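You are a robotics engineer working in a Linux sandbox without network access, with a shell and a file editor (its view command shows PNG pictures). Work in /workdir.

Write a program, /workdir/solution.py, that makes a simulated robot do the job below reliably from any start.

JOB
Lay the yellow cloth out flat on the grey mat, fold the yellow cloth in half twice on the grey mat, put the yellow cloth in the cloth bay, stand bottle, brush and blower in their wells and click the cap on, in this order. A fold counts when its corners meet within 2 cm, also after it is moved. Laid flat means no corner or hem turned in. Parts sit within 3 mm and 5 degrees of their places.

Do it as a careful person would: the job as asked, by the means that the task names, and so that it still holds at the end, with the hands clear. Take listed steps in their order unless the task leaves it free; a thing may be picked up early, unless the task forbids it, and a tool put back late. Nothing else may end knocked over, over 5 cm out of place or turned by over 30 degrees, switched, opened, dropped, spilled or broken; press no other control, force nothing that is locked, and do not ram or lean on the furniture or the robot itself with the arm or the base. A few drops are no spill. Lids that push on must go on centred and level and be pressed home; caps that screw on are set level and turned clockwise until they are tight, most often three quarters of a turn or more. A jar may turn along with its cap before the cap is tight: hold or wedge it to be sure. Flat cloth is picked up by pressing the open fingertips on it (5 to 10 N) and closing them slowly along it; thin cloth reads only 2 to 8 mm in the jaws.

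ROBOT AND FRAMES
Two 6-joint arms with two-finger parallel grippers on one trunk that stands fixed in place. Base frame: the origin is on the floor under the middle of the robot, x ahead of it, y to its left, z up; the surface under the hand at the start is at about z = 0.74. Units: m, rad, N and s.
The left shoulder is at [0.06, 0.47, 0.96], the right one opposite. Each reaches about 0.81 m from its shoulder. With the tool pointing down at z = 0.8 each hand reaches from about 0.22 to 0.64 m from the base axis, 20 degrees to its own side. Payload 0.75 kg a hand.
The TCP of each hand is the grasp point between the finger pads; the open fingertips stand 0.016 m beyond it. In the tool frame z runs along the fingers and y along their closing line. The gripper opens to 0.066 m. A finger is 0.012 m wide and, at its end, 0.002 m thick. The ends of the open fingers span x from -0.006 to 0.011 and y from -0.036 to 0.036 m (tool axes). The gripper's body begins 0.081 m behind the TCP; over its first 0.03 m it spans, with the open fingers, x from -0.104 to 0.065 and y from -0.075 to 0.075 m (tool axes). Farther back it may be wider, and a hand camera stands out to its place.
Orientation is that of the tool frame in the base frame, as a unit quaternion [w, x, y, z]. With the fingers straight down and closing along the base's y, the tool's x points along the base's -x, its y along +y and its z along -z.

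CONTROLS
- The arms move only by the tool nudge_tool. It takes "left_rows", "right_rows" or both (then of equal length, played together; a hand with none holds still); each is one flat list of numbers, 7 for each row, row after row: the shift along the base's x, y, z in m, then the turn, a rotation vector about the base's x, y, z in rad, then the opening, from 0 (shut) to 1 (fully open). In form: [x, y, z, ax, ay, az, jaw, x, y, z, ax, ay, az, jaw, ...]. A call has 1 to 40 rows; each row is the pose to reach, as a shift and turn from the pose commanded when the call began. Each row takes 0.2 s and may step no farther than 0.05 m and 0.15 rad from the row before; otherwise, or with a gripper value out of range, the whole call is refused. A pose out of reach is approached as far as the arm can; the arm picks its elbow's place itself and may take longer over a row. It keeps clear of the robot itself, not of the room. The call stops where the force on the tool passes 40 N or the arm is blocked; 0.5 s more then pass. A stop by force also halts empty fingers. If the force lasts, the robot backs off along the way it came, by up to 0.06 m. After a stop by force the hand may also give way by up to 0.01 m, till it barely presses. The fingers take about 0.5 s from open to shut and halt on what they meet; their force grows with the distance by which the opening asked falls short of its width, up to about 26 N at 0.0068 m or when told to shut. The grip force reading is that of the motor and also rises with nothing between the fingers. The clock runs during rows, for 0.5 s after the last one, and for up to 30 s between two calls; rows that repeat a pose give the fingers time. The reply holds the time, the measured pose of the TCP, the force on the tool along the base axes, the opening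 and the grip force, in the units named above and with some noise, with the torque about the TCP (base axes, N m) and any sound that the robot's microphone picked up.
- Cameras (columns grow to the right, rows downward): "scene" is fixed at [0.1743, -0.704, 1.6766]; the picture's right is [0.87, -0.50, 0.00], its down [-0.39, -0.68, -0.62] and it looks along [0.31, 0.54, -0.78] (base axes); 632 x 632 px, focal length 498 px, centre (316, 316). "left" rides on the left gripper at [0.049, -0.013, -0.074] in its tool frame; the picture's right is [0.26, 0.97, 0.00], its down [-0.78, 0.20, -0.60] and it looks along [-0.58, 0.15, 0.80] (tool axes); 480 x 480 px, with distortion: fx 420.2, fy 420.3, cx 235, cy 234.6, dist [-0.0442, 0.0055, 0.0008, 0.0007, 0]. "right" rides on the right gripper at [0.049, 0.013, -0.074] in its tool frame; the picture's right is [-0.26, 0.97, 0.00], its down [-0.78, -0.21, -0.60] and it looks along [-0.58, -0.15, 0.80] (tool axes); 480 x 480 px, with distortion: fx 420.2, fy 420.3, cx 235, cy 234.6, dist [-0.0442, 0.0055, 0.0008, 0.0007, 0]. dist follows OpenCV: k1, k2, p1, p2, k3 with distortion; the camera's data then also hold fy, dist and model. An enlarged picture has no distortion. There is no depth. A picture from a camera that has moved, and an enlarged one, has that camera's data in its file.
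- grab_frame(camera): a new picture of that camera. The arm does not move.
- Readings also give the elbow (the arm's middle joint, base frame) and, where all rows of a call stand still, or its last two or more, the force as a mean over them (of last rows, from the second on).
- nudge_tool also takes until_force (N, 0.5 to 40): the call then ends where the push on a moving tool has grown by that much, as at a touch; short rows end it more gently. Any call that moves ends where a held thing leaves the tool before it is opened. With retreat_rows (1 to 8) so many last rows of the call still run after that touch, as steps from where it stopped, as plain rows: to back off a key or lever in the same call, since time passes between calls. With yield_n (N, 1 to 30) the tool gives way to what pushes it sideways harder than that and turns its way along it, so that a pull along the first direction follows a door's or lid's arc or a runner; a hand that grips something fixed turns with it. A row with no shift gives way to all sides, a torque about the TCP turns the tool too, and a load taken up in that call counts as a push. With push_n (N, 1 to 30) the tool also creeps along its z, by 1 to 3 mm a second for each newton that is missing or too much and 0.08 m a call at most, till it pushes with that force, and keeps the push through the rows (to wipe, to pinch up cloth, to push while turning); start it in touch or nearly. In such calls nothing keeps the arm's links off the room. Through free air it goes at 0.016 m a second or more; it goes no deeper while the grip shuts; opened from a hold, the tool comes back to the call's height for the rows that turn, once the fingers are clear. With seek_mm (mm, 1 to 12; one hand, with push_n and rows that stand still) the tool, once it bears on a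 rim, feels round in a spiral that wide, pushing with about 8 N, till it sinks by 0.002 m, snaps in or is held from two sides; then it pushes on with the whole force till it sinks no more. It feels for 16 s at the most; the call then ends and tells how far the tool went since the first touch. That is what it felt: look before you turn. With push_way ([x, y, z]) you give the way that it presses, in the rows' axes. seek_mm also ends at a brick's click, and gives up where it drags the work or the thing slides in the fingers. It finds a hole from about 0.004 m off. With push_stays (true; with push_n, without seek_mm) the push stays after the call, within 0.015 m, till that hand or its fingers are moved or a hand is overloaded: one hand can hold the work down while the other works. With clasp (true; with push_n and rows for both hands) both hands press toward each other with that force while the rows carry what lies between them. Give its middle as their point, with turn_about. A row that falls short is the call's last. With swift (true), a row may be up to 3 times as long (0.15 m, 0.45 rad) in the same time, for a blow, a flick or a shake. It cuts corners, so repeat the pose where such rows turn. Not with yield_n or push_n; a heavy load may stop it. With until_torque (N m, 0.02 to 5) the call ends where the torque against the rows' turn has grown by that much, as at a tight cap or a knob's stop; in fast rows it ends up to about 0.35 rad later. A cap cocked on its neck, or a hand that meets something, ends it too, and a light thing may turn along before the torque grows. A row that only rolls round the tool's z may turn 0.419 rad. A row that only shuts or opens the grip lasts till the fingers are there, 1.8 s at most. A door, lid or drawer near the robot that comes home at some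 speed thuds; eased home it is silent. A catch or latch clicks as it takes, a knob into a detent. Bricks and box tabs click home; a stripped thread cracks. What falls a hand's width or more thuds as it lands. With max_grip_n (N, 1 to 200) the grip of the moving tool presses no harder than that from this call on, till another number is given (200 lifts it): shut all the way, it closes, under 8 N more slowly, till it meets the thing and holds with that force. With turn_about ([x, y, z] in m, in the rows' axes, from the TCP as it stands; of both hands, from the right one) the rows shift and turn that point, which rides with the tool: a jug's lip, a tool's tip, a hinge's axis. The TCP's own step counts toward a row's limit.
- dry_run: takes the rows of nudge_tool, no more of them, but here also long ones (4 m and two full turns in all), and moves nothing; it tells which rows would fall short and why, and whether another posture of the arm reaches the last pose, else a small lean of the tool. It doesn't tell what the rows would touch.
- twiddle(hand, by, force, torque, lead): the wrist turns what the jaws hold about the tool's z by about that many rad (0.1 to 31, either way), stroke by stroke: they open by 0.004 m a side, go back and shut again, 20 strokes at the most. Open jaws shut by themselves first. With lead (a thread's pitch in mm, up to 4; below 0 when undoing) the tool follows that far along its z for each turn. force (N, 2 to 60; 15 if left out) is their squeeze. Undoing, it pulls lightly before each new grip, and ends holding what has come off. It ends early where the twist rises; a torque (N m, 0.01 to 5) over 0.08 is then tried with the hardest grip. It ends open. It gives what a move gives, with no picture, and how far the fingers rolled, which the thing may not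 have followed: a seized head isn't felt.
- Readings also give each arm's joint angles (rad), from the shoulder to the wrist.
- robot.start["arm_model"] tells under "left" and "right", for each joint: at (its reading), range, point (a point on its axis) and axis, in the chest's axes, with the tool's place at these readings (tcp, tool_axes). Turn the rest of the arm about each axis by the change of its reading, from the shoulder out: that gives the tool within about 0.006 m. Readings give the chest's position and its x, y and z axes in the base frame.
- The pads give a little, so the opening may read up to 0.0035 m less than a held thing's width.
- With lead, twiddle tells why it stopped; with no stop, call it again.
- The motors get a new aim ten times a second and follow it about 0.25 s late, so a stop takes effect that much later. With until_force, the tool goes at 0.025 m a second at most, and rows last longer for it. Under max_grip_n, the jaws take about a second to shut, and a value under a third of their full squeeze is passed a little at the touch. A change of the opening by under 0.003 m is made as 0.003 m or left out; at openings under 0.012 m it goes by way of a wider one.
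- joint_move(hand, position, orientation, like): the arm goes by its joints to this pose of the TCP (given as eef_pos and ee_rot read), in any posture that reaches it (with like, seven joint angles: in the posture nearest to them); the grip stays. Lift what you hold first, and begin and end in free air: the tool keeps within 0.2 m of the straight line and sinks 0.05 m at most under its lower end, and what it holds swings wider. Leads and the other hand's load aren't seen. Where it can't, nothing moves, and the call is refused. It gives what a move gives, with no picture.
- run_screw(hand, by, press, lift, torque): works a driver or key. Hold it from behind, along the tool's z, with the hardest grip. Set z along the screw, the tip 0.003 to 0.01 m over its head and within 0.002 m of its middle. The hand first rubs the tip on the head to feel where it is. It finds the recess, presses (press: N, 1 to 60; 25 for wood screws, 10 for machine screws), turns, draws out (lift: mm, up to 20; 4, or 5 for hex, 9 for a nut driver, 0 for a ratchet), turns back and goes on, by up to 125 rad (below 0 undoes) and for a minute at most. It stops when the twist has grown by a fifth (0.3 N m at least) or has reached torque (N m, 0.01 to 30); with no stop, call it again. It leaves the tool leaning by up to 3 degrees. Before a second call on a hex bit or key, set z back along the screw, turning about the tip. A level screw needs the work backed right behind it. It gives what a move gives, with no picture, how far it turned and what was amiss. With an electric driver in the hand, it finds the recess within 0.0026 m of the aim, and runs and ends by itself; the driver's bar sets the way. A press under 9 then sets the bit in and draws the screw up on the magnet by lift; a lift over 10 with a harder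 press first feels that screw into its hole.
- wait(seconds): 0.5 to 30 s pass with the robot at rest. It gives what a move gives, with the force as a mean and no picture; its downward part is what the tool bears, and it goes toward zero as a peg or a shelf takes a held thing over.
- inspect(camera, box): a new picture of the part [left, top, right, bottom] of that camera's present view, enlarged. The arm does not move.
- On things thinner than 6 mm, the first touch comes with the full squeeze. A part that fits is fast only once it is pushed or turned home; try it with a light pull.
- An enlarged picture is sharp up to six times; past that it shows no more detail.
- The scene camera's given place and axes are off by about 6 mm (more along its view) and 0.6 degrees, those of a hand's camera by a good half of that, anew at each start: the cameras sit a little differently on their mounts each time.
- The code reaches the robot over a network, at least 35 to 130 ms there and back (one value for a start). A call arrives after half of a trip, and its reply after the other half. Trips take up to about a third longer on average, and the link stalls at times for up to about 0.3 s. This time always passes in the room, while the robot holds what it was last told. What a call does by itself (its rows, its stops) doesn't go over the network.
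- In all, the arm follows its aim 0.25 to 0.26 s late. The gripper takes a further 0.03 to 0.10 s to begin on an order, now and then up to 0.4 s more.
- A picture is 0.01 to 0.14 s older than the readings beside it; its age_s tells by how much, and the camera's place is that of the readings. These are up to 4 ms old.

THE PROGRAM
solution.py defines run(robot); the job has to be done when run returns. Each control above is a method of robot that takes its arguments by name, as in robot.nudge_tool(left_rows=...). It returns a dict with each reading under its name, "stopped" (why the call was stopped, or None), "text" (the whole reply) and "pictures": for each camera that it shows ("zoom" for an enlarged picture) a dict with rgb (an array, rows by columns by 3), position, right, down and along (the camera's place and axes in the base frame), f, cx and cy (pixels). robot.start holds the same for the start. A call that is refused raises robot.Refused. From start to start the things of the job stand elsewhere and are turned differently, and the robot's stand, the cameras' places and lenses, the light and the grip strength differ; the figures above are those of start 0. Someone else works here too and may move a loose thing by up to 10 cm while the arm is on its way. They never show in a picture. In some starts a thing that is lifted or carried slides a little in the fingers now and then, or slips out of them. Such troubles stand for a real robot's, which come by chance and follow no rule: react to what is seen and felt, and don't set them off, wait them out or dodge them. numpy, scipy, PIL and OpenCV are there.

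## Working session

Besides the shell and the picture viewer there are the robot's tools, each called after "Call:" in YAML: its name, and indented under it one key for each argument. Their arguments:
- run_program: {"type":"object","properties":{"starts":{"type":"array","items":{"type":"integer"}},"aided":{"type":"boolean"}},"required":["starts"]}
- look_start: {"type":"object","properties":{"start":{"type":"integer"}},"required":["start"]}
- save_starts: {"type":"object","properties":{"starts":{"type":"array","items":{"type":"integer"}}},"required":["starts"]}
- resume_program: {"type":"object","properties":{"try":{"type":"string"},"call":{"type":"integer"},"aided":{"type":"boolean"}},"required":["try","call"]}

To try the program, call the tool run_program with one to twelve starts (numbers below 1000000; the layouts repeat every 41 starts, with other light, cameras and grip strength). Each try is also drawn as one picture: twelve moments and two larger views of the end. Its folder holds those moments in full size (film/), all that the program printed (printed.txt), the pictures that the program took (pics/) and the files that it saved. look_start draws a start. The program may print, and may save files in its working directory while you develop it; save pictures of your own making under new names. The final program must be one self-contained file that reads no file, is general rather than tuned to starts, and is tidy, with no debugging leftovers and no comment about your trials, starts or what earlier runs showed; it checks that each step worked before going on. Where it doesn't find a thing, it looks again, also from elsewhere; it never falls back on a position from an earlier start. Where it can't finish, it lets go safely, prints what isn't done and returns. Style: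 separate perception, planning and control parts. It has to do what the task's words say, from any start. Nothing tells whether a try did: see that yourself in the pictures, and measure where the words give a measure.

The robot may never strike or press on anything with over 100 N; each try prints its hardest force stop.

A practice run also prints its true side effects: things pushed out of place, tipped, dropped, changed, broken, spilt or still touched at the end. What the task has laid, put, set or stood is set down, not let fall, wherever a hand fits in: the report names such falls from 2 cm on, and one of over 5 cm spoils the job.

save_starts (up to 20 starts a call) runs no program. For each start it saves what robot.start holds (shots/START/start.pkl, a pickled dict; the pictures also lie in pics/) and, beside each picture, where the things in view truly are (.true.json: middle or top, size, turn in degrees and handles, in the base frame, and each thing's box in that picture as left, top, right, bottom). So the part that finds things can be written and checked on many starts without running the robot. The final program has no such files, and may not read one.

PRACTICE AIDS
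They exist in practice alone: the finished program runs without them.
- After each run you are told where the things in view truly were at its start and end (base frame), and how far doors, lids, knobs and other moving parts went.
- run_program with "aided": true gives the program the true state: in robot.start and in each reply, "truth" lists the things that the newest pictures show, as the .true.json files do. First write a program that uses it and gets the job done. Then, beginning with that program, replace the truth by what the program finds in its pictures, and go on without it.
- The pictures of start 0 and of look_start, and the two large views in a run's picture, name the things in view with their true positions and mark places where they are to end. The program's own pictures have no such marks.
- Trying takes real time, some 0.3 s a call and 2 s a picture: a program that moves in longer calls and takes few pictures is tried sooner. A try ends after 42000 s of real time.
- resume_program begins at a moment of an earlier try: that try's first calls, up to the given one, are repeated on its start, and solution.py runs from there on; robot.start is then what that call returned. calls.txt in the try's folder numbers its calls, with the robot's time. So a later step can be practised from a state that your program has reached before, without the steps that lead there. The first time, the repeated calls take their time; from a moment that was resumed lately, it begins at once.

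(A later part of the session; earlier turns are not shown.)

```bash
cd /workdir; ls; ls src dev runs; wc -l src/*.py dev/*.py; cat src/a_head.py src/b_kin.py
```

```text
dev
pics
runs
shots
solution.py
src
start0
dev:
__pycache__
base.py
edges.py
fits.pkl
lib.py
m1.png
m2.png
montage.py
t_find.py
t_fing.py
t_fit.py
t_geo.py
t_kin.py
t_kin2.py
t_kin3.py
t_sag.py
vis.py

runs:
004_start0
005_start2
005_start24
005_start3
006_start2
006_start24

src:
a_head.py
b_kin.py
c_calib.py
   38 src/a_head.py
  174 src/b_kin.py
  455 src/c_calib.py
  103 dev/base.py
   92 dev/edges.py
   14 dev/lib.py
   16 dev/montage.py
   12 dev/t_find.py
   57 dev/t_fing.py
   20 dev/t_fit.py
   43 dev/t_geo.py
   23 dev/t_kin.py
   46 dev/t_kin2.py
   28 dev/t_kin3.py
   23 dev/t_sag.py
   19 dev/vis.py
 1163 total
"""Pack the screen cleaning kit: spread and fold the cloth, stow it, stand the parts, click the cap on.

The file has five parts: the known shapes, kinematics, perception, planning, and control with the job itself.
All poses are true poses in a frame whose table top is z = TABLE; the arms' readings are mapped into it by a
calibration that the program makes from its own pictures.
"""
import cv2
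import numpy as np
from scipy import ndimage
from scipy.optimize import least_squares
from scipy.spatial.transform import Rotation

HANDS = ("left", "right")
UP = np.array([0.0, 0.0, 1.0])

# ======================================================================================================
# Known shapes (m)
# ======================================================================================================
TABLE = 0.74
BOARD_TOP = 0.748
BAY_FLOOR = 0.752
CASE_TOP = 0.776
MAT_HALF = 0.2
# In the case's frame the origin is the middle of the cloth bay and x points to the wells.
BOARD_BOX = (-0.176, 0.164, -0.13, 0.13)
CASE_BOX = (-0.102, 0.160, -0.103, 0.103)
BLOCK_BOX = (0.099, 0.157, -0.1, 0.1)
WELLS = {"bottle": (0.128, 0.062, 0.0168), "brush": (0.128, 0.004, 0.0103), "blower": (0.128, -0.058, 0.0208)}

JAW_SPAN = 0.066
TIP = np.array([0.004, 0.0, 0.016])  # middle of the fingertips in the tool frame
# Outline of the open +y finger as its camera sees it: inner edge, tip, outer edge.
FINGER = np.array([[-0.0211, 0.0379, -0.0455], [-0.0002, 0.0323, 0.0143], [0.0094, 0.0323, 0.0143],
                   [0.0094, 0.0347, 0.0143], [0.0186, 0.0533, -0.0305]])


class Failed(Exception):
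    """A step could not be done."""
# ======================================================================================================
# Geometry and kinematics
# ======================================================================================================
SHOULDER = {"left": np.array([0.06, 0.47, 0.96]), "right": np.array([0.06, -0.47, 0.96])}
SIDE = {"left": -1.0, "right": 1.0}
UPPER_ARM = np.array([0.0595, 0.0, 0.3])
FOREARM = 0.3
WRIST_TO_TCP = 0.1997
JOINT_LOW = np.array([-2.9, -1.7, 0.33, -2.9, -1.75, -2.93])
JOINT_HIGH = np.array([2.9, 1.17, 2.95, 2.9, 2.13, 2.93])
EASY_POSTURE = np.array([0.0, 0.0, 1.5, 0.0, 1.5, 0.0])


def unit(v):
    v = np.asarray(v, float)
    return v / np.maximum(np.linalg.norm(v, axis=-1, keepdims=True), 1e-12)


def norm(v):
    return np.linalg.norm(v, axis=-1)


def at_height(xy, z):
    xy = np.asarray(xy, float)[..., :2]
    return np.concatenate([xy, np.broadcast_to(z, xy.shape[:-1])[..., None]], -1)


def bearing(v):
    return np.arctan2(v[1], v[0])


def heading(angle):
    return np.array([np.cos(angle), np.sin(angle), 0.0])


def wrap(angle, period=2 * np.pi):
    return (angle + period / 2) % period - period / 2


def rot_y(a):
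    c, s = np.cos(a), np.sin(a)
    return np.array([[c, 0, s], [0, 1.0, 0], [-s, 0, c]])


def rot_z(a):
    c, s = np.cos(a), np.sin(a)
    return np.array([[c, -s, 0], [s, c, 0], [0, 0, 1.0]])


def rot_exp(v):
    return cv2.Rodrigues(np.asarray(v, float))[0]


def rot_log(r):
    return Rotation.from_matrix(r).as_rotvec()


class Pose:
    """A place p and a turn r (columns: the frame's axes)."""

    def __init__(self, p, r):
        self.p, self.r = np.asarray(p, float), np.asarray(r, float)

    def __matmul__(self, other):
        return Pose(self.p + self.r @ other.p, self.r @ other.r)

    def __call__(self, points):
        return np.asarray(points) @ self.r.T + self.p

    def inv(self):
        return Pose(-self.p @ self.r, self.r.T)

    def shifted(self, by):
        return Pose(self.p + by, self.r)

    def towards(self, other, t):
        return Pose(self.p + t * (other.p - self.p), rot_exp(t * rot_log(other.r @ self.r.T)) @ self.r)

    def gap(self, other):
        """Distance and angle to another pose."""
        cosine = (np.trace(other.r @ self.r.T) - 1) / 2
        return norm(other.p - self.p), np.arccos(np.clip(cosine, -1, 1))


def camera_mount(hand):
    side = SIDE[hand]
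    axes = np.array([[-0.256 * side, 0.9667, 0.0], [-0.7756, -0.2055 * side, -0.5968],
                     [-0.577, -0.1527 * side, 0.8024]]).T
    return Pose([0.0487, 0.0129 * side, -0.0737], Rotation.from_matrix(axes).as_matrix())


CAMERA_MOUNT = {hand: camera_mount(hand) for hand in HANDS}


def tool_turn(facing, tilt=0.0, roll=0.0):
    """Fingers down and closing across the bearing `facing`, then tilted that way and rolled."""
    return rot_z(facing) @ rot_y(np.pi - tilt) @ rot_z(-roll)


def arm_frames(hand, q):
    """Joint axes, a point on each axis, and the tool's pose for the six joint angles q."""
    shoulder = SHOULDER[hand]
    waist = rot_z(q[0])
    upper = waist @ rot_y(q[1])
    elbow = shoulder + upper @ UPPER_ARM
    fore = upper @ rot_y(q[2])
    wrist = elbow + FOREARM * fore[:, 2]
    rolled = fore @ rot_z(q[3])
    tool = rolled @ rot_y(q[4]) @ rot_z(q[5])
    axes = np.array([UP, waist[:, 1], waist[:, 1], fore[:, 2], rolled[:, 1], tool[:, 2]])
    points = np.array([shoulder, shoulder, elbow, wrist, wrist, wrist])
    return axes, points, Pose(wrist + WRIST_TO_TCP * tool[:, 2], tool)


def forward(hand, q):
    return arm_frames(hand, q)[2]


def inverse(hand, pose, like):
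    """The elbow-up joint angles for a tool pose that lie nearest to `like`, or None."""
    wrist = pose.p - WRIST_TO_TCP * pose.r[:, 2] - SHOULDER[hand]
    upper, crank = norm(UPPER_ARM), np.arctan2(UPPER_ARM[0], UPPER_ARM[2])
    cosine = (wrist @ wrist - upper ** 2 - FOREARM ** 2) / (2 * upper * FOREARM)
    if abs(cosine) > 1:
        return None
    bend = np.arccos(cosine)
    lean = np.arctan2(np.hypot(*wrist[:2]), wrist[2]) - np.arctan2(FOREARM * np.sin(bend), upper + FOREARM * cosine)
    arm = [bearing(wrist), lean - crank, bend + crank]
    m = (rot_z(arm[0]) @ rot_y(lean + bend)).T @ pose.r
    options = [np.array(arm + [np.arctan2(s * m[1, 2], s * m[0, 2]), s * np.arccos(np.clip(m[2, 2], -1, 1)),
                               np.arctan2(s * m[2, 1], -s * m[2, 0])]) for s in (1, -1)]
    return min(options, key=lambda q: np.abs(q - like).sum())


def within_limits(q):
    return q is not None and bool(np.all(q >= JOINT_LOW) and np.all(q <= JOINT_HIGH))


def servo_lead(hand, q):
    """How far each joint's aim must lead it: the sag under gravity, and the friction's half width."""
    axes, points, tool = arm_frames(hand, q)
    shoulder, elbow, wrist = points[0], points[2], points[3]
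    masses = [(0.79, shoulder + 0.68 * (elbow - shoulder), 1), (0.73, elbow + 0.62 * (wrist - elbow), 2),
              (0.82, wrist + 0.096 * tool.r[:, 2], 4)]
    load = np.zeros(6)
    for mass, centre, last in masses:
        levers = (centre - points)[:last + 1]
        load[:last + 1] += 9.81 * mass * (axes[:last + 1, 1] * levers[:, 0] - axes[:last + 1, 0] * levers[:, 1])
    sag = -1e-3 * np.array([0, 3.1, 1.5, 10.0, 5.0, 0]) * load
    friction = 1e-3 * (np.array([2.5, 7.0, 7.0, 4.5, 5.0, 4.5]) + np.array([0, 1.6, 0, 0, 0, 0]) * np.abs(load))
    return sag, friction


class ArmModel:
    """One arm with the errors of its readings: base shift and turn, joint zeros, camera shift and turn."""
    PRIOR = np.array([0.005] * 3 + [0.008] * 3 + [0.04, 0.015, 0.015, 0.08, 0.03, 0.05] + [0.0035] * 3 + [0.004] * 3)

    def __init__(self, hand, errors):
        self.hand = hand
        turn = rot_exp(errors[3:6])
        self.base = Pose(SHOULDER[hand] + errors[:3] - turn @ SHOULDER[hand], turn)
        self.zeros = errors[6:12]
        self.mount = Pose(CAMERA_MOUNT[hand].p + errors[12:15], CAMERA_MOUNT[hand].r @ rot_exp(errors[15:18]))

    def tool(self, q):
        return self.base @ forward(self.hand, q + self.zeros)

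    def true_tool(self, q, read):
        return self.tool(q) @ forward(self.hand, q).inv() @ read

    def joints(self, pose, like=EASY_POSTURE):
        """The joint readings at which the tool truly has this pose, or None if it is out of reach."""
        q = inverse(self.hand, self.base.inv() @ pose, like)
        return q - self.zeros if q is not None and within_limits(q - self.zeros) else None
```

```bash
cd /workdir; cat src/c_calib.py
```

```text
# ======================================================================================================
# Perception: pictures and calibration
# ======================================================================================================
# Colours as (log R/G, log B/G, log G); only differences between them are used, so light and cast drop out.
COLOURS = {"table": (-0.24, 0.19, 0.0), "mat": (-0.055, 0.025, -0.33), "board": (-0.43, -0.17, -0.2),
           "board side": (-0.05, -0.2, -0.6), "case": (-0.2, 0.35, -0.75), "block": (-0.045, 0.045, 0.0),
           "block side": (-0.045, 0.045, -0.45), "well": (-0.07, 0.08, -0.95)}
COLOUR_SPREAD = np.array([0.09, 0.09, 0.42])


def sample(image, pixels, outside=9.0):
    pixels = np.asarray(pixels, np.float32)
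    flat = pixels.reshape(-1, 2)
    width = 4096
    padded = np.zeros((-(-max(len(flat), 1) // width) * width, 2), np.float32)
    padded[:len(flat)] = flat
    values = cv2.remap(image, padded.reshape(-1, width, 2), None, cv2.INTER_LINEAR,
                       borderMode=cv2.BORDER_CONSTANT, borderValue=(outside,) * 4)
    return values.reshape((-1,) + image.shape[2:])[:len(flat)].reshape(pixels.shape[:-1] + image.shape[2:])


def fill(image, polygon, value):
    cv2.fillPoly(image, [np.round(np.clip(polygon, -3000, 3000) * 16).astype(np.int32)], value, shift=4)


class View:
    """A picture with its camera. `pose` is the camera's true pose as far as it is known."""

    def __init__(self, camera, picture, joints, opening):
        self.camera, self.rgb, self.joints, self.opening = camera, picture["rgb"], joints, opening
        axes = np.column_stack([picture["right"], picture["down"], picture["along"]])
        self.read = Pose(picture["position"], Rotation.from_matrix(axes).as_matrix())
        self.pose = self.read
        self.focal = np.array([picture["f"], picture.get("fy", picture["f"])], float)
        self.centre = np.array([picture["cx"], picture["cy"]], float)
        self.dist = np.array(picture.get("dist", np.zeros(5)), float)
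        self.size = np.array(self.rgb.shape[1::-1])

    def colours(self, blur=0.7):
        logs = np.log(cv2.GaussianBlur(self.rgb.astype(np.float32), (0, 0), blur) + 4)
        return np.dstack([logs[..., 0] - logs[..., 1], logs[..., 2] - logs[..., 1], logs[..., 1]])

    def project(self, points, pose=None):
        pose = pose or self.pose
        local = (np.asarray(points) - pose.p) @ pose.r
        xy = np.clip(local[..., :2] / np.maximum(local[..., 2:], 1e-3), -2, 2)
        x, y, k = xy[..., 0], xy[..., 1], self.dist
        r2 = x * x + y * y
        gain = 1 + r2 * (k[0] + r2 * (k[1] + r2 * k[4]))
        return self.centre + self.focal * np.stack([x * gain + 2 * k[2] * x * y + k[3] * (r2 + 2 * x * x),
                                                    y * gain + k[2] * (r2 + 2 * y * y) + 2 * k[3] * x * y], -1)

    def rays(self, pixels):
        pixels = np.asarray(pixels, float)
        matrix = np.array([[self.focal[0], 0, self.centre[0]], [0, self.focal[1], self.centre[1]], [0, 0, 1]])
        xy = cv2.undistortPoints(pixels.reshape(-1, 1, 2), matrix, self.dist).reshape(pixels.shape)
        return unit(at_height(xy, 1.0) @ self.pose.r.T)

    def on_plane(self, pixels, z):
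        rays = self.rays(pixels)
        return self.pose.p + rays * ((z - self.pose.p[2]) / np.minimum(rays[..., 2], -1e-3))[..., None]

    def shows(self, points, margin=0):
        pixels = self.project(points)
        ahead = (np.asarray(points) - self.pose.p) @ self.pose.r[:, 2] > 0.03
        return ahead & np.all((pixels >= margin) & (pixels <= self.size - 1 - margin), -1)

    def edge_normals(self, points, tangents, pose=None):
        pixels = self.project(points, pose)
        along = unit(self.project(points + 1e-3 * unit(tangents), pose) - pixels)
        return pixels, np.column_stack([-along[:, 1], along[:, 0]])

    def sharpen(self, pixels, normals):
        """Move edge pixels along their normals to the middle of the colour step."""
        steps = np.arange(-2.5, 2.6, 0.25)
        image = cv2.GaussianBlur(self.rgb.astype(np.float32), (0, 0), 0.6)
        lines = sample(image, pixels[:, None] + steps[:, None] * normals[:, None])
        change = lines[:, -3:].mean(1) - lines[:, :3].mean(1)
        slope = np.maximum(((lines[:, 2:] - lines[:, :-2]) * change[:, None]).sum(-1), 0) ** 2 + 1e-6
        return pixels + normals * np.clip(slope @ steps[1:-1] / slope.sum(1), -1, 1)[:, None]


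def rectangle(box, z):
    x0, x1, y0, y1 = box
    return np.array([[x0, y0, z], [x1, y0, z], [x1, y1, z], [x0, y1, z]])


def circle(x, y, radius, z, n=24):
    angles = np.linspace(0, 2 * np.pi, n, endpoint=False)
    return np.column_stack([x + radius * np.cos(angles), y + radius * np.sin(angles), np.full(n, z)])


def outline_points(polygon, step):
    """Points along a closed polygon, and its direction at each."""
    points, tangents = [], []
    for a, b in zip(polygon, np.roll(polygon, -1, 0)):
        n = max(1, int(norm(b - a) / step))
        points.append(a + (np.arange(n)[:, None] + 0.5) / n * (b - a))
        tangents.append(np.tile(b - a, (n, 1)))
    return np.vstack(points), np.vstack(tangents)


def fixture_faces(name, eye):
    """The faces of the mat or of the case on its board that are seen from `eye`, back to front."""
    if name == "mat":
        return [(rectangle((-MAT_HALF, MAT_HALF) * 2, TABLE + 0.0005), "mat")]
    faces = []
    for box, foot, top, colour, side in ((BOARD_BOX, TABLE, BOARD_TOP, "board", "board side"),
                                         (CASE_BOX, BOARD_TOP, CASE_TOP, "case", "case")):
        rim = rectangle(box, top)
        for a, b in zip(rim, np.roll(rim, -1, 0)):
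            if np.cross(b - a, UP) @ (eye - a) > 0:
                faces.append((np.array([a, b, at_height(b, foot), at_height(a, foot)]), side))
        faces.append((rim, colour))
    block = rectangle(BLOCK_BOX, CASE_TOP)
    if eye[0] < BLOCK_BOX[0]:
        faces.append((np.vstack([block[[0, 3]], at_height(block[[3, 0]], BAY_FLOOR)]), "block side"))
    faces.append((block, "block"))
    return faces + [(circle(*well, CASE_TOP), "well") for well in WELLS.values()]


def fixture_edges(view, pose, fixtures, gap):
    """The fixtures' edges as a camera at `pose` should see them: points, directions, colour steps, weights, owners."""
    border = 120
    faces = [(frame(polygon), colour, owner) for owner, (name, frame) in enumerate(fixtures.items())
             for polygon, colour in fixture_faces(name, frame.inv()(pose.p))]
    labels = np.zeros(view.size[::-1] + 2 * border, np.uint8)
    for index, (polygon, _, _) in enumerate(faces):
        bent = np.vstack([np.linspace(a, b, 6) for a, b in zip(polygon, np.roll(polygon, -1, 0))])
        fill(labels, view.project(bent, pose) + border, index + 1)
    colours = np.array([COLOURS["table"]] + [COLOURS[colour] for _, colour, _ in faces])
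    found = []
    for index, (polygon, colour, owner) in enumerate(faces):
        if colour in ("case", "block side"):
            continue
        points, tangents = outline_points(polygon, 0.006 if colour in ("block", "well") else 0.01)
        pixels, normals = view.edge_normals(points, tangents, pose)
        keep = ((points - pose.p) @ pose.r[:, 2] > 0.05) & np.all((pixels > -110) & (pixels < view.size + 110), 1)
        sides = [labels[tuple(np.round(pixels[keep] + border + s * gap * normals[keep]).astype(int).T[::-1])]
                 for s in (1, -1)]
        step = colours[sides[0]] - colours[sides[1]]
        seen = (np.maximum(*sides) == index + 1) & np.any(step != 0, 1)
        weight = 0.3 if colour.startswith("board") else 1.0
        found.append((points[keep][seen], tangents[keep][seen], step[seen], np.full(seen.sum(), weight),
                      np.full(seen.sum(), owner)))
    return [np.concatenate(column) for column in zip(*found)]


def step_match(seen, expected):
    return np.exp(-0.5 * (((seen - expected) / COLOUR_SPREAD) ** 2).sum(-1))


def find_steps(colours, pixels, normals, expected, reach):
    """Search along the normals for the expected colour steps. Gives the pixels, and which were found."""
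    offsets = np.arange(-reach - 3, reach + 3.1, 0.5)
    lines = sample(colours, pixels[:, None] + offsets[:, None] * normals[:, None])
    expected = expected[:, None]
    weights = expected / COLOUR_SPREAD ** 2
    slope = ((lines[:, 6:-2] - lines[:, 2:-6]) * weights).sum(-1) / (weights * expected).sum(-1)
    fitting = np.where(step_match(lines[:, 8:] - lines[:, :-8], expected) > 0.1, slope, 0)
    rows, best = np.arange(len(pixels)), fitting[:, 2:-2].argmax(1) + 2
    before, peak, after = slope[rows, best - 2], slope[rows, best], slope[rows, best + 2]
    found = (fitting[rows, best] > 0.3) & (peak >= before) & (peak >= after)
    shift = offsets[4:-4][best] + np.clip((before - after) / (2 * (before - 2 * peak + after) - 1e-9), -1, 1)
    return pixels + shift[:, None] * normals, found


def aim_roughly(view, pose, fixtures, reach, rolls):
    """Turn the camera's pose so that the fixtures' edges fall near those in the picture."""
    colours = view.colours(1.5)
    points, tangents, expected = (column[::2] for column in fixture_edges(view, pose, fixtures, 4)[:3])
    grid = np.arange(-reach, reach + 1, 4)
    shifts = np.stack(np.meshgrid(grid, grid), -1).reshape(-1, 1, 2)
    best_score, best = 0.0, pose
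    for roll in rolls:
        rolled = Pose(pose.p, pose.r @ rot_z(roll))
        pixels, normals = view.edge_normals(points, tangents, rolled)
        seen = sample(colours, pixels + shifts + 4 * normals) - sample(colours, pixels + shifts - 4 * normals)
        scores = np.maximum(0, step_match(seen, expected) - 1.5 * step_match(0, expected)).sum(1)
        if scores.max() > best_score:
            du, dv = shifts[scores.argmax(), 0] / view.focal
            best_score, best = scores.max(), Pose(pose.p, rolled.r @ rot_exp([dv, -du, 0]))
    return best


def nudged(pose, by):
    return Pose(pose.p + by[:3], pose.r @ rot_exp(by[3:6]))


def numeric_jacobian(function, size, step=1e-5):
    value = function(np.zeros(size))
    return value, np.column_stack([(function(step * e) - value) / step for e in np.eye(size)])


class Calibration:
    """Both arms' errors, the scene camera's error and the places of mat and case, fitted to all pictures."""
    SLOTS = {"left": slice(0, 18), "right": slice(18, 36), "scene": slice(36, 42)}
    FIXTURES = slice(42, 48)
    PRIOR = np.concatenate([ArmModel.PRIOR, ArmModel.PRIOR, [0.007] * 3, [0.008] * 3, [0.03, 0.03, 0.1] * 2])
    UNSTEADINESS = np.array([3e-4] * 3 + [7e-4] * 3)  # of a single picture's pose, beyond the model

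    def __init__(self, mat, case):
        """mat and case: rough (x, y, yaw)."""
        self.rough = np.concatenate([mat, case])
        self.sightings, self.finger_sightings = [], []
        self.covariance = np.diag(self.PRIOR ** 2)
        self.adopt(np.zeros(48))

    def adopt(self, errors):
        self.errors = errors
        self.arm = {hand: ArmModel(hand, errors[self.SLOTS[hand]]) for hand in HANDS}
        self.fixtures = self.frames(errors[self.FIXTURES])
        self.mat, self.case = self.fixtures["mat"], self.fixtures["case"]

    def frames(self, errors):
        places = (self.rough + errors).reshape(2, 3)
        return {name: Pose([x, y, 0], rot_z(yaw)) for name, (x, y, yaw) in zip(("mat", "case"), places)}

    def camera_pose(self, view):
        if view.camera == "scene":
            return nudged(view.read, self.errors[self.SLOTS["scene"]])
        arm = self.arm[view.camera]
        return arm.true_tool(view.joints[view.camera], view.read @ CAMERA_MOUNT[view.camera].inv()) @ arm.mount

    def pose_jacobian(self, view, pose):
        """How the camera's pose and the fixtures' places follow from the errors."""
        jacobian = np.zeros((12, 48))
        jacobian[6:, self.FIXTURES] = np.eye(6)
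        own = jacobian[:6, self.SLOTS[view.camera]]
        if view.camera == "scene":
            own[:] = np.eye(6)
            return jacobian
        arm = self.arm[view.camera]
        axes, points, tool = arm_frames(view.camera, view.joints[view.camera] + arm.zeros)
        axes, points = np.vstack([np.eye(3), axes]), np.vstack([points[[0, 0, 0]], points])
        own[:3, :3], own[:3, 12:15], own[3:, 15:18] = np.eye(3), tool.r, np.eye(3)
        own[:3, 3:12], own[3:, 3:12] = np.cross(axes, pose.p - points).T, (axes @ pose.r).T
        return jacobian

    def edge_residuals(self, view, pose, places, edges):
        """Pixel residuals of found edges, and their Jacobian for the camera's pose and the fixtures' places."""
        local, owners, pixels, normals, weights = edges

        def residuals(by):
            mat, case = self.frames(places + by[6:]).values()
            points = np.where(owners[:, None] == 0, mat(local), case(local))
            return weights * ((view.project(points, nudged(pose, by)) - pixels) * normals).sum(1)
        return numeric_jacobian(residuals, 12)

    def register(self, view):
        """Fit the fixtures to a picture. Gives the fitted pose and places with their information, or None."""
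        start = self.camera_pose(view)
        jacobian = self.pose_jacobian(view, start)
        spread = jacobian @ self.covariance @ jacobian.T + np.diag(np.r_[3 * self.UNSTEADINESS, [1e-4] * 6] ** 2)
        relative = np.sqrt(np.diag(spread))
        pose, places, colours = start, self.errors[self.FIXTURES].copy(), view.colours()
        rough = relative[3:6].max() > 0.007
        if rough:
            rolls = np.radians([-6, -4, -2, 0, 2, 4, 6] if relative[5] > 0.015 else [0])
            pose = aim_roughly(view, pose, self.fixtures, 72 if relative[3:6].max() > 0.015 else 32, rolls)
        stiffness = np.linalg.inv(spread)
        for reach in (14, 10, 6, 3, 2) if rough else (8, 4, 2):
            fixtures = self.frames(places)
            points, tangents, expected, weights, owners = fixture_edges(view, pose, fixtures, 2.5)
            pixels, normals = view.edge_normals(points, tangents, pose)
            pixels, found = find_steps(colours, pixels, normals, expected, reach)
            if found.sum() < 30:
                return None
            if reach <= 3:
                pixels = view.sharpen(pixels, normals)
            local = np.where(owners[:, None] == 0, fixtures["mat"].inv()(points), fixtures["case"].inv()(points))
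            edges = [column[found] for column in (local, owners, pixels, normals, weights)]
            scale = max(0.5, reach / 5)
            for _ in range(3):
                residuals, slopes = self.edge_residuals(view, pose, places, edges)
                trust = 1 / (scale ** 2 + residuals ** 2)
                information = slopes.T @ (trust[:, None] * slopes)
                drift = np.r_[pose.p - start.p, rot_log(start.r.T @ pose.r), places - self.errors[self.FIXTURES]]
                step = -np.linalg.solve(information + stiffness, slopes.T @ (trust * residuals) + stiffness @ drift)
                pose, places = nudged(pose, step), places + step[6:]
        if np.median(np.abs(residuals)) > 0.4 or drift @ stiffness @ drift > 60:
            return None
        slack = np.diag(np.r_[self.UNSTEADINESS, [0] * 6] ** 2)
        return pose, places, np.linalg.solve(np.eye(12) + information @ slack, information)

    def add(self, view):
        """Learn from a picture of the fixtures, and give it its best pose."""
        fit = self.register(view)
        if fit is not None:
            self.sightings.append((view, *fit))
            self.solve()
        view.pose = self.camera_pose(view)
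        return fit is not None

    def add_fingers(self, view):
        """Learn where a hand's camera sits from the outline of its open fingers."""
        points, tangents = [], []
        for side in (1, -1):
            for a, b, n in ((0, 1, 24), (1, 2, 8), (3, 4, 20)):
                points.append(np.linspace(FINGER[a], FINGER[b], n + 4)[2:-2] * [1, side, 1])
                tangents.append(np.tile((FINGER[a] - FINGER[b]) * [1, side, 1] * side, (n, 1)))
        points, tangents = np.vstack(points), np.vstack(tangents)
        grey = cv2.GaussianBlur(view.rgb.astype(np.float32).mean(2), (0, 0), 0.8)
        prior, mount = ArmModel.PRIOR[12:], CAMERA_MOUNT[view.camera]
        errors = self.errors[self.SLOTS[view.camera]][12:].copy()
        for reach in (34, 24, 12, 6, 3):
            pixels, normals = view.edge_normals(points, tangents, nudged(mount, errors))
            offsets = np.arange(-reach - 2, reach + 2.1, 0.5)
            lines = sample(grey, pixels[:, None] + offsets[:, None] * normals[:, None], np.nan)
            rise = np.nan_to_num(lines[:, 4:] - lines[:, :-4])
            best = (rise / (np.nan_to_num(lines[:, :-4], nan=255) + 10) ** 2).argmax(1)
            found = rise[np.arange(len(best)), best] > 8
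            pixels = pixels + normals * offsets[2:-2][best][:, None]
            for _ in range(2):
                pixels = view.sharpen(pixels, normals)
            scale = max(0.5, reach / 6)
            for _ in range(4):
                residuals, slopes = numeric_jacobian(
                    lambda by: ((view.project(points, nudged(mount, errors + by)) - pixels) * normals).sum(1), 6)
                trust = found / (scale ** 2 + residuals ** 2) / 8
                information = slopes.T @ (trust[:, None] * slopes)
                errors -= np.linalg.solve(information + np.diag(prior ** -2.0),
                                          slopes.T @ (trust * residuals) + errors / prior ** 2)
        if (found & (np.abs(residuals) < 0.7)).sum() >= 50:
            self.finger_sightings.append((view.camera, errors, information))
            self.solve()

    def solve(self):
        for _ in range(3):
            normal, gradient = np.diag(self.PRIOR ** -2.0), self.errors / self.PRIOR ** 2
            for view, fitted, places, information in self.sightings:
                pose = self.camera_pose(view)
                jacobian = self.pose_jacobian(view, pose)
                miss = np.r_[pose.p - fitted.p, rot_log(fitted.r.T @ pose.r), self.errors[self.FIXTURES] - places]
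                trust = 1.0 if view is self.sightings[-1][0] else 1 / (1 + miss @ information @ miss / 30)
                normal = normal + trust * jacobian.T @ information @ jacobian
                gradient = gradient + trust * jacobian.T @ information @ miss
            for hand, errors, information in self.finger_sightings:
                slot = slice(self.SLOTS[hand].start + 12, self.SLOTS[hand].stop)
                normal[slot, slot] += information
                gradient[slot] += information @ (self.errors[slot] - errors)
            self.covariance = np.linalg.inv(normal)
            self.adopt(self.errors - self.covariance @ gradient)
        for view, *_ in self.sightings:
            view.pose = self.camera_pose(view)

    def doubt(self, hand, point):
        """The standard error of the hand's place near a point, relative to the case."""
        q = self.arm[hand].joints(Pose(point, tool_turn(bearing(point - SHOULDER[hand]), 0.3)))
        if q is None:
            return np.inf
        axes, points, _ = arm_frames(hand, q)
        axes, points = np.vstack([np.eye(3), axes]), np.vstack([points[[0, 0, 0]], points])
        jacobian = np.zeros((3, 48))
        jacobian[:, self.SLOTS[hand]][:, :12] = np.hstack([np.eye(3), np.cross(axes, point - points).T])
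        jacobian[:, 45:48] = -np.column_stack([np.eye(3)[:, :2], np.cross(UP, point - self.case.p)])
        return np.sqrt(np.trace(jacobian @ self.covariance @ jacobian.T))


def robot_mask(view, arms):
    """Pixels that the robot itself may cover."""
    mask = np.zeros(view.size[::-1], np.uint8)
    for hand in HANDS:
        if hand == view.camera:
            tool = view.pose @ arms[hand].mount.inv()
            inward = np.array([0, (JAW_SPAN - view.opening[hand]) / 2 + 0.001, 0])
            hull = np.vstack([FINGER + [0, 0, 0.002], [[0.035, 0.036, -0.05], [0.035, 0.08, -0.06],
                                                       [-0.03, 0.037, -0.06], [-0.03, 0.08, -0.06]]]) - inward
            for side in (1, -1):
                points = hull * [1, side, 1]
                pairs = np.linspace(points[:, None], points[None], 8).reshape(-1, 3)
                pairs = tool(pairs)[(tool(pairs) - view.pose.p) @ view.pose.r[:, 2] > 0.01]
                fill(mask, cv2.convexHull(view.project(pairs).astype(np.float32))[:, 0], 1)
            mask = cv2.dilate(mask, np.ones((5, 5), np.uint8))
            continue
        for centre, radius in zip(*robot_balls(arms[hand], view.joints[hand])):
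            depth = (centre - view.pose.p) @ view.pose.r[:, 2]
            if depth > 0.05:
                pixel = tuple(int(v) for v in np.clip(view.project(centre), -5000, 5000))
                cv2.circle(mask, pixel, int(1.1 * radius * view.focal[0] / depth) + 2, 1, -1)
    return mask > 0


# Balls (x, y, z, radius) that cover a gripper, in its tool frame.
GRIPPER_BALLS = np.array(
    [[0.004, y, 0.006, 0.011] for y in (-0.034, -0.017, 0, 0.017, 0.034)]
    + [[0.002, y, -0.015, 0.016] for y in (-0.038, 0, 0.038)] + [[0, y, -0.045, 0.024] for y in (-0.044, 0, 0.044)]
    + [[0, y, -0.088, 0.032] for y in (-0.05, 0, 0.05)] + [[0.047, y, -0.09, 0.02] for y in (-0.013, 0.013)]
    + [[-0.045, 0, -0.11, 0.028], [-0.078, -0.012, -0.108, 0.028], [-0.078, 0.012, -0.108, 0.028],
       [0, 0, -0.13, 0.042], [0, 0, -0.165, 0.04]])


def robot_balls(arm, q):
    """Centres and radii of balls that cover an arm; the gripper's come first."""
    _, points, tool = arm_frames(arm.hand, q + arm.zeros)
    shoulder, elbow, wrist = points[0], points[2], points[3]
    centres = np.vstack([tool(GRIPPER_BALLS[:, :3]), np.linspace(wrist, elbow, 8), np.linspace(elbow, shoulder, 8),
                         shoulder - np.outer([0.06, 0.12], UP)])
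    return arm.base(centres), np.r_[GRIPPER_BALLS[:, 3], [0.045] * 8, [0.05] * 8, 0.08, 0.11]


def table_colour(colours):
    """The commonest bluish colour among samples from the table's plane."""
    bluish = colours[(colours[:, 1] - colours[:, 0] > 0.15) & (colours[:, 1] > -0.05) & (colours[:, 2] < 8)]
    bluish = bluish[::max(1, len(bluish) // 1500)]
    if len(bluish) < 20:
        return None
    bluish = bluish[bluish[:, 2] > np.percentile(bluish[:, 2], 90) - 0.55]
    near = norm(bluish[:, None, :2] - bluish[None, :, :2]) < 0.05
    return np.median(bluish[near[near.sum(1).argmax()]], 0)


def find_fixtures(views, arms):
    """Rough (x, y, yaw) of the mat and the case from pictures, by matching top views; None if either is not seen."""
    cell, corner, shape = 0.01, np.array([-0.1, -1.1]), (120, 190)
    ground = at_height(corner + cell * np.stack(np.indices(shape), -1), BOARD_TOP)
    names = ("table", "mat", "board", "case")
    votes = np.zeros(shape + (len(names),), np.float32)
    seen = np.zeros(shape, np.float32)
    for view in views:
        pixels = view.project(ground)
        clear = view.shows(ground) & (sample(robot_mask(view, arms).astype(np.float32), pixels) < 0.5)
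        colours = sample(view.colours(1.2), pixels)
        table = table_colour(colours[clear & (ground[..., 0] > 0.25)])
        if table is None:
            continue
        for k, name in enumerate(names):
            miss = (colours - table - np.subtract(COLOURS[name], COLOURS["table"])) / [0.08, 0.08, 0.35]
            votes[..., k] += clear * np.exp(-0.5 * (miss ** 2).sum(-1))
        seen += clear
    votes /= np.maximum(seen, 1)[..., None]
    local = at_height(cell * (np.stack(np.indices((59, 59)), -1) - 29), 0.0)
    places = []
    for name, yaws in (("mat", np.arange(-45, 45, 3)), ("case", np.arange(-180, 180, 4))):
        best = (0.0, None)
        for yaw in np.radians(yaws):
            x, y = (local @ rot_z(yaw))[..., :2].transpose(2, 0, 1)

            def inside(box, grow=0.0):
                return (x > box[0] - grow) & (x < box[1] + grow) & (y > box[2] - grow) & (y < box[3] + grow)
            pattern = np.zeros(local.shape[:2] + (len(names),), np.float32)
            if name == "mat":
                box = (-MAT_HALF, MAT_HALF) * 2
                pattern[inside(box, 0.03)], pattern[inside(box)] = (1, -1, 0, 0), (-1, 1, -1, -1)
            else:
                pattern[inside(BOARD_BOX, 0.02)], pattern[inside(BOARD_BOX)] = (0.3, 0, -1, 0), (-1, -1, 2, -1)
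                pattern[inside(CASE_BOX)], pattern[inside(BLOCK_BOX)] = (-0.5, -0.5, -2, 2), (-0.5, 1, -1, -1)
            scores = cv2.matchTemplate(votes, pattern, cv2.TM_CCORR) / np.maximum(pattern, 0).sum()
            if scores.max() > best[0]:
                index = np.array(np.unravel_index(scores.argmax(), scores.shape))
                best = (scores.max(), np.r_[corner + cell * (index + 29), yaw])
        if best[0] < 0.1:
            return None
        places.append(best[1])
    return places
```

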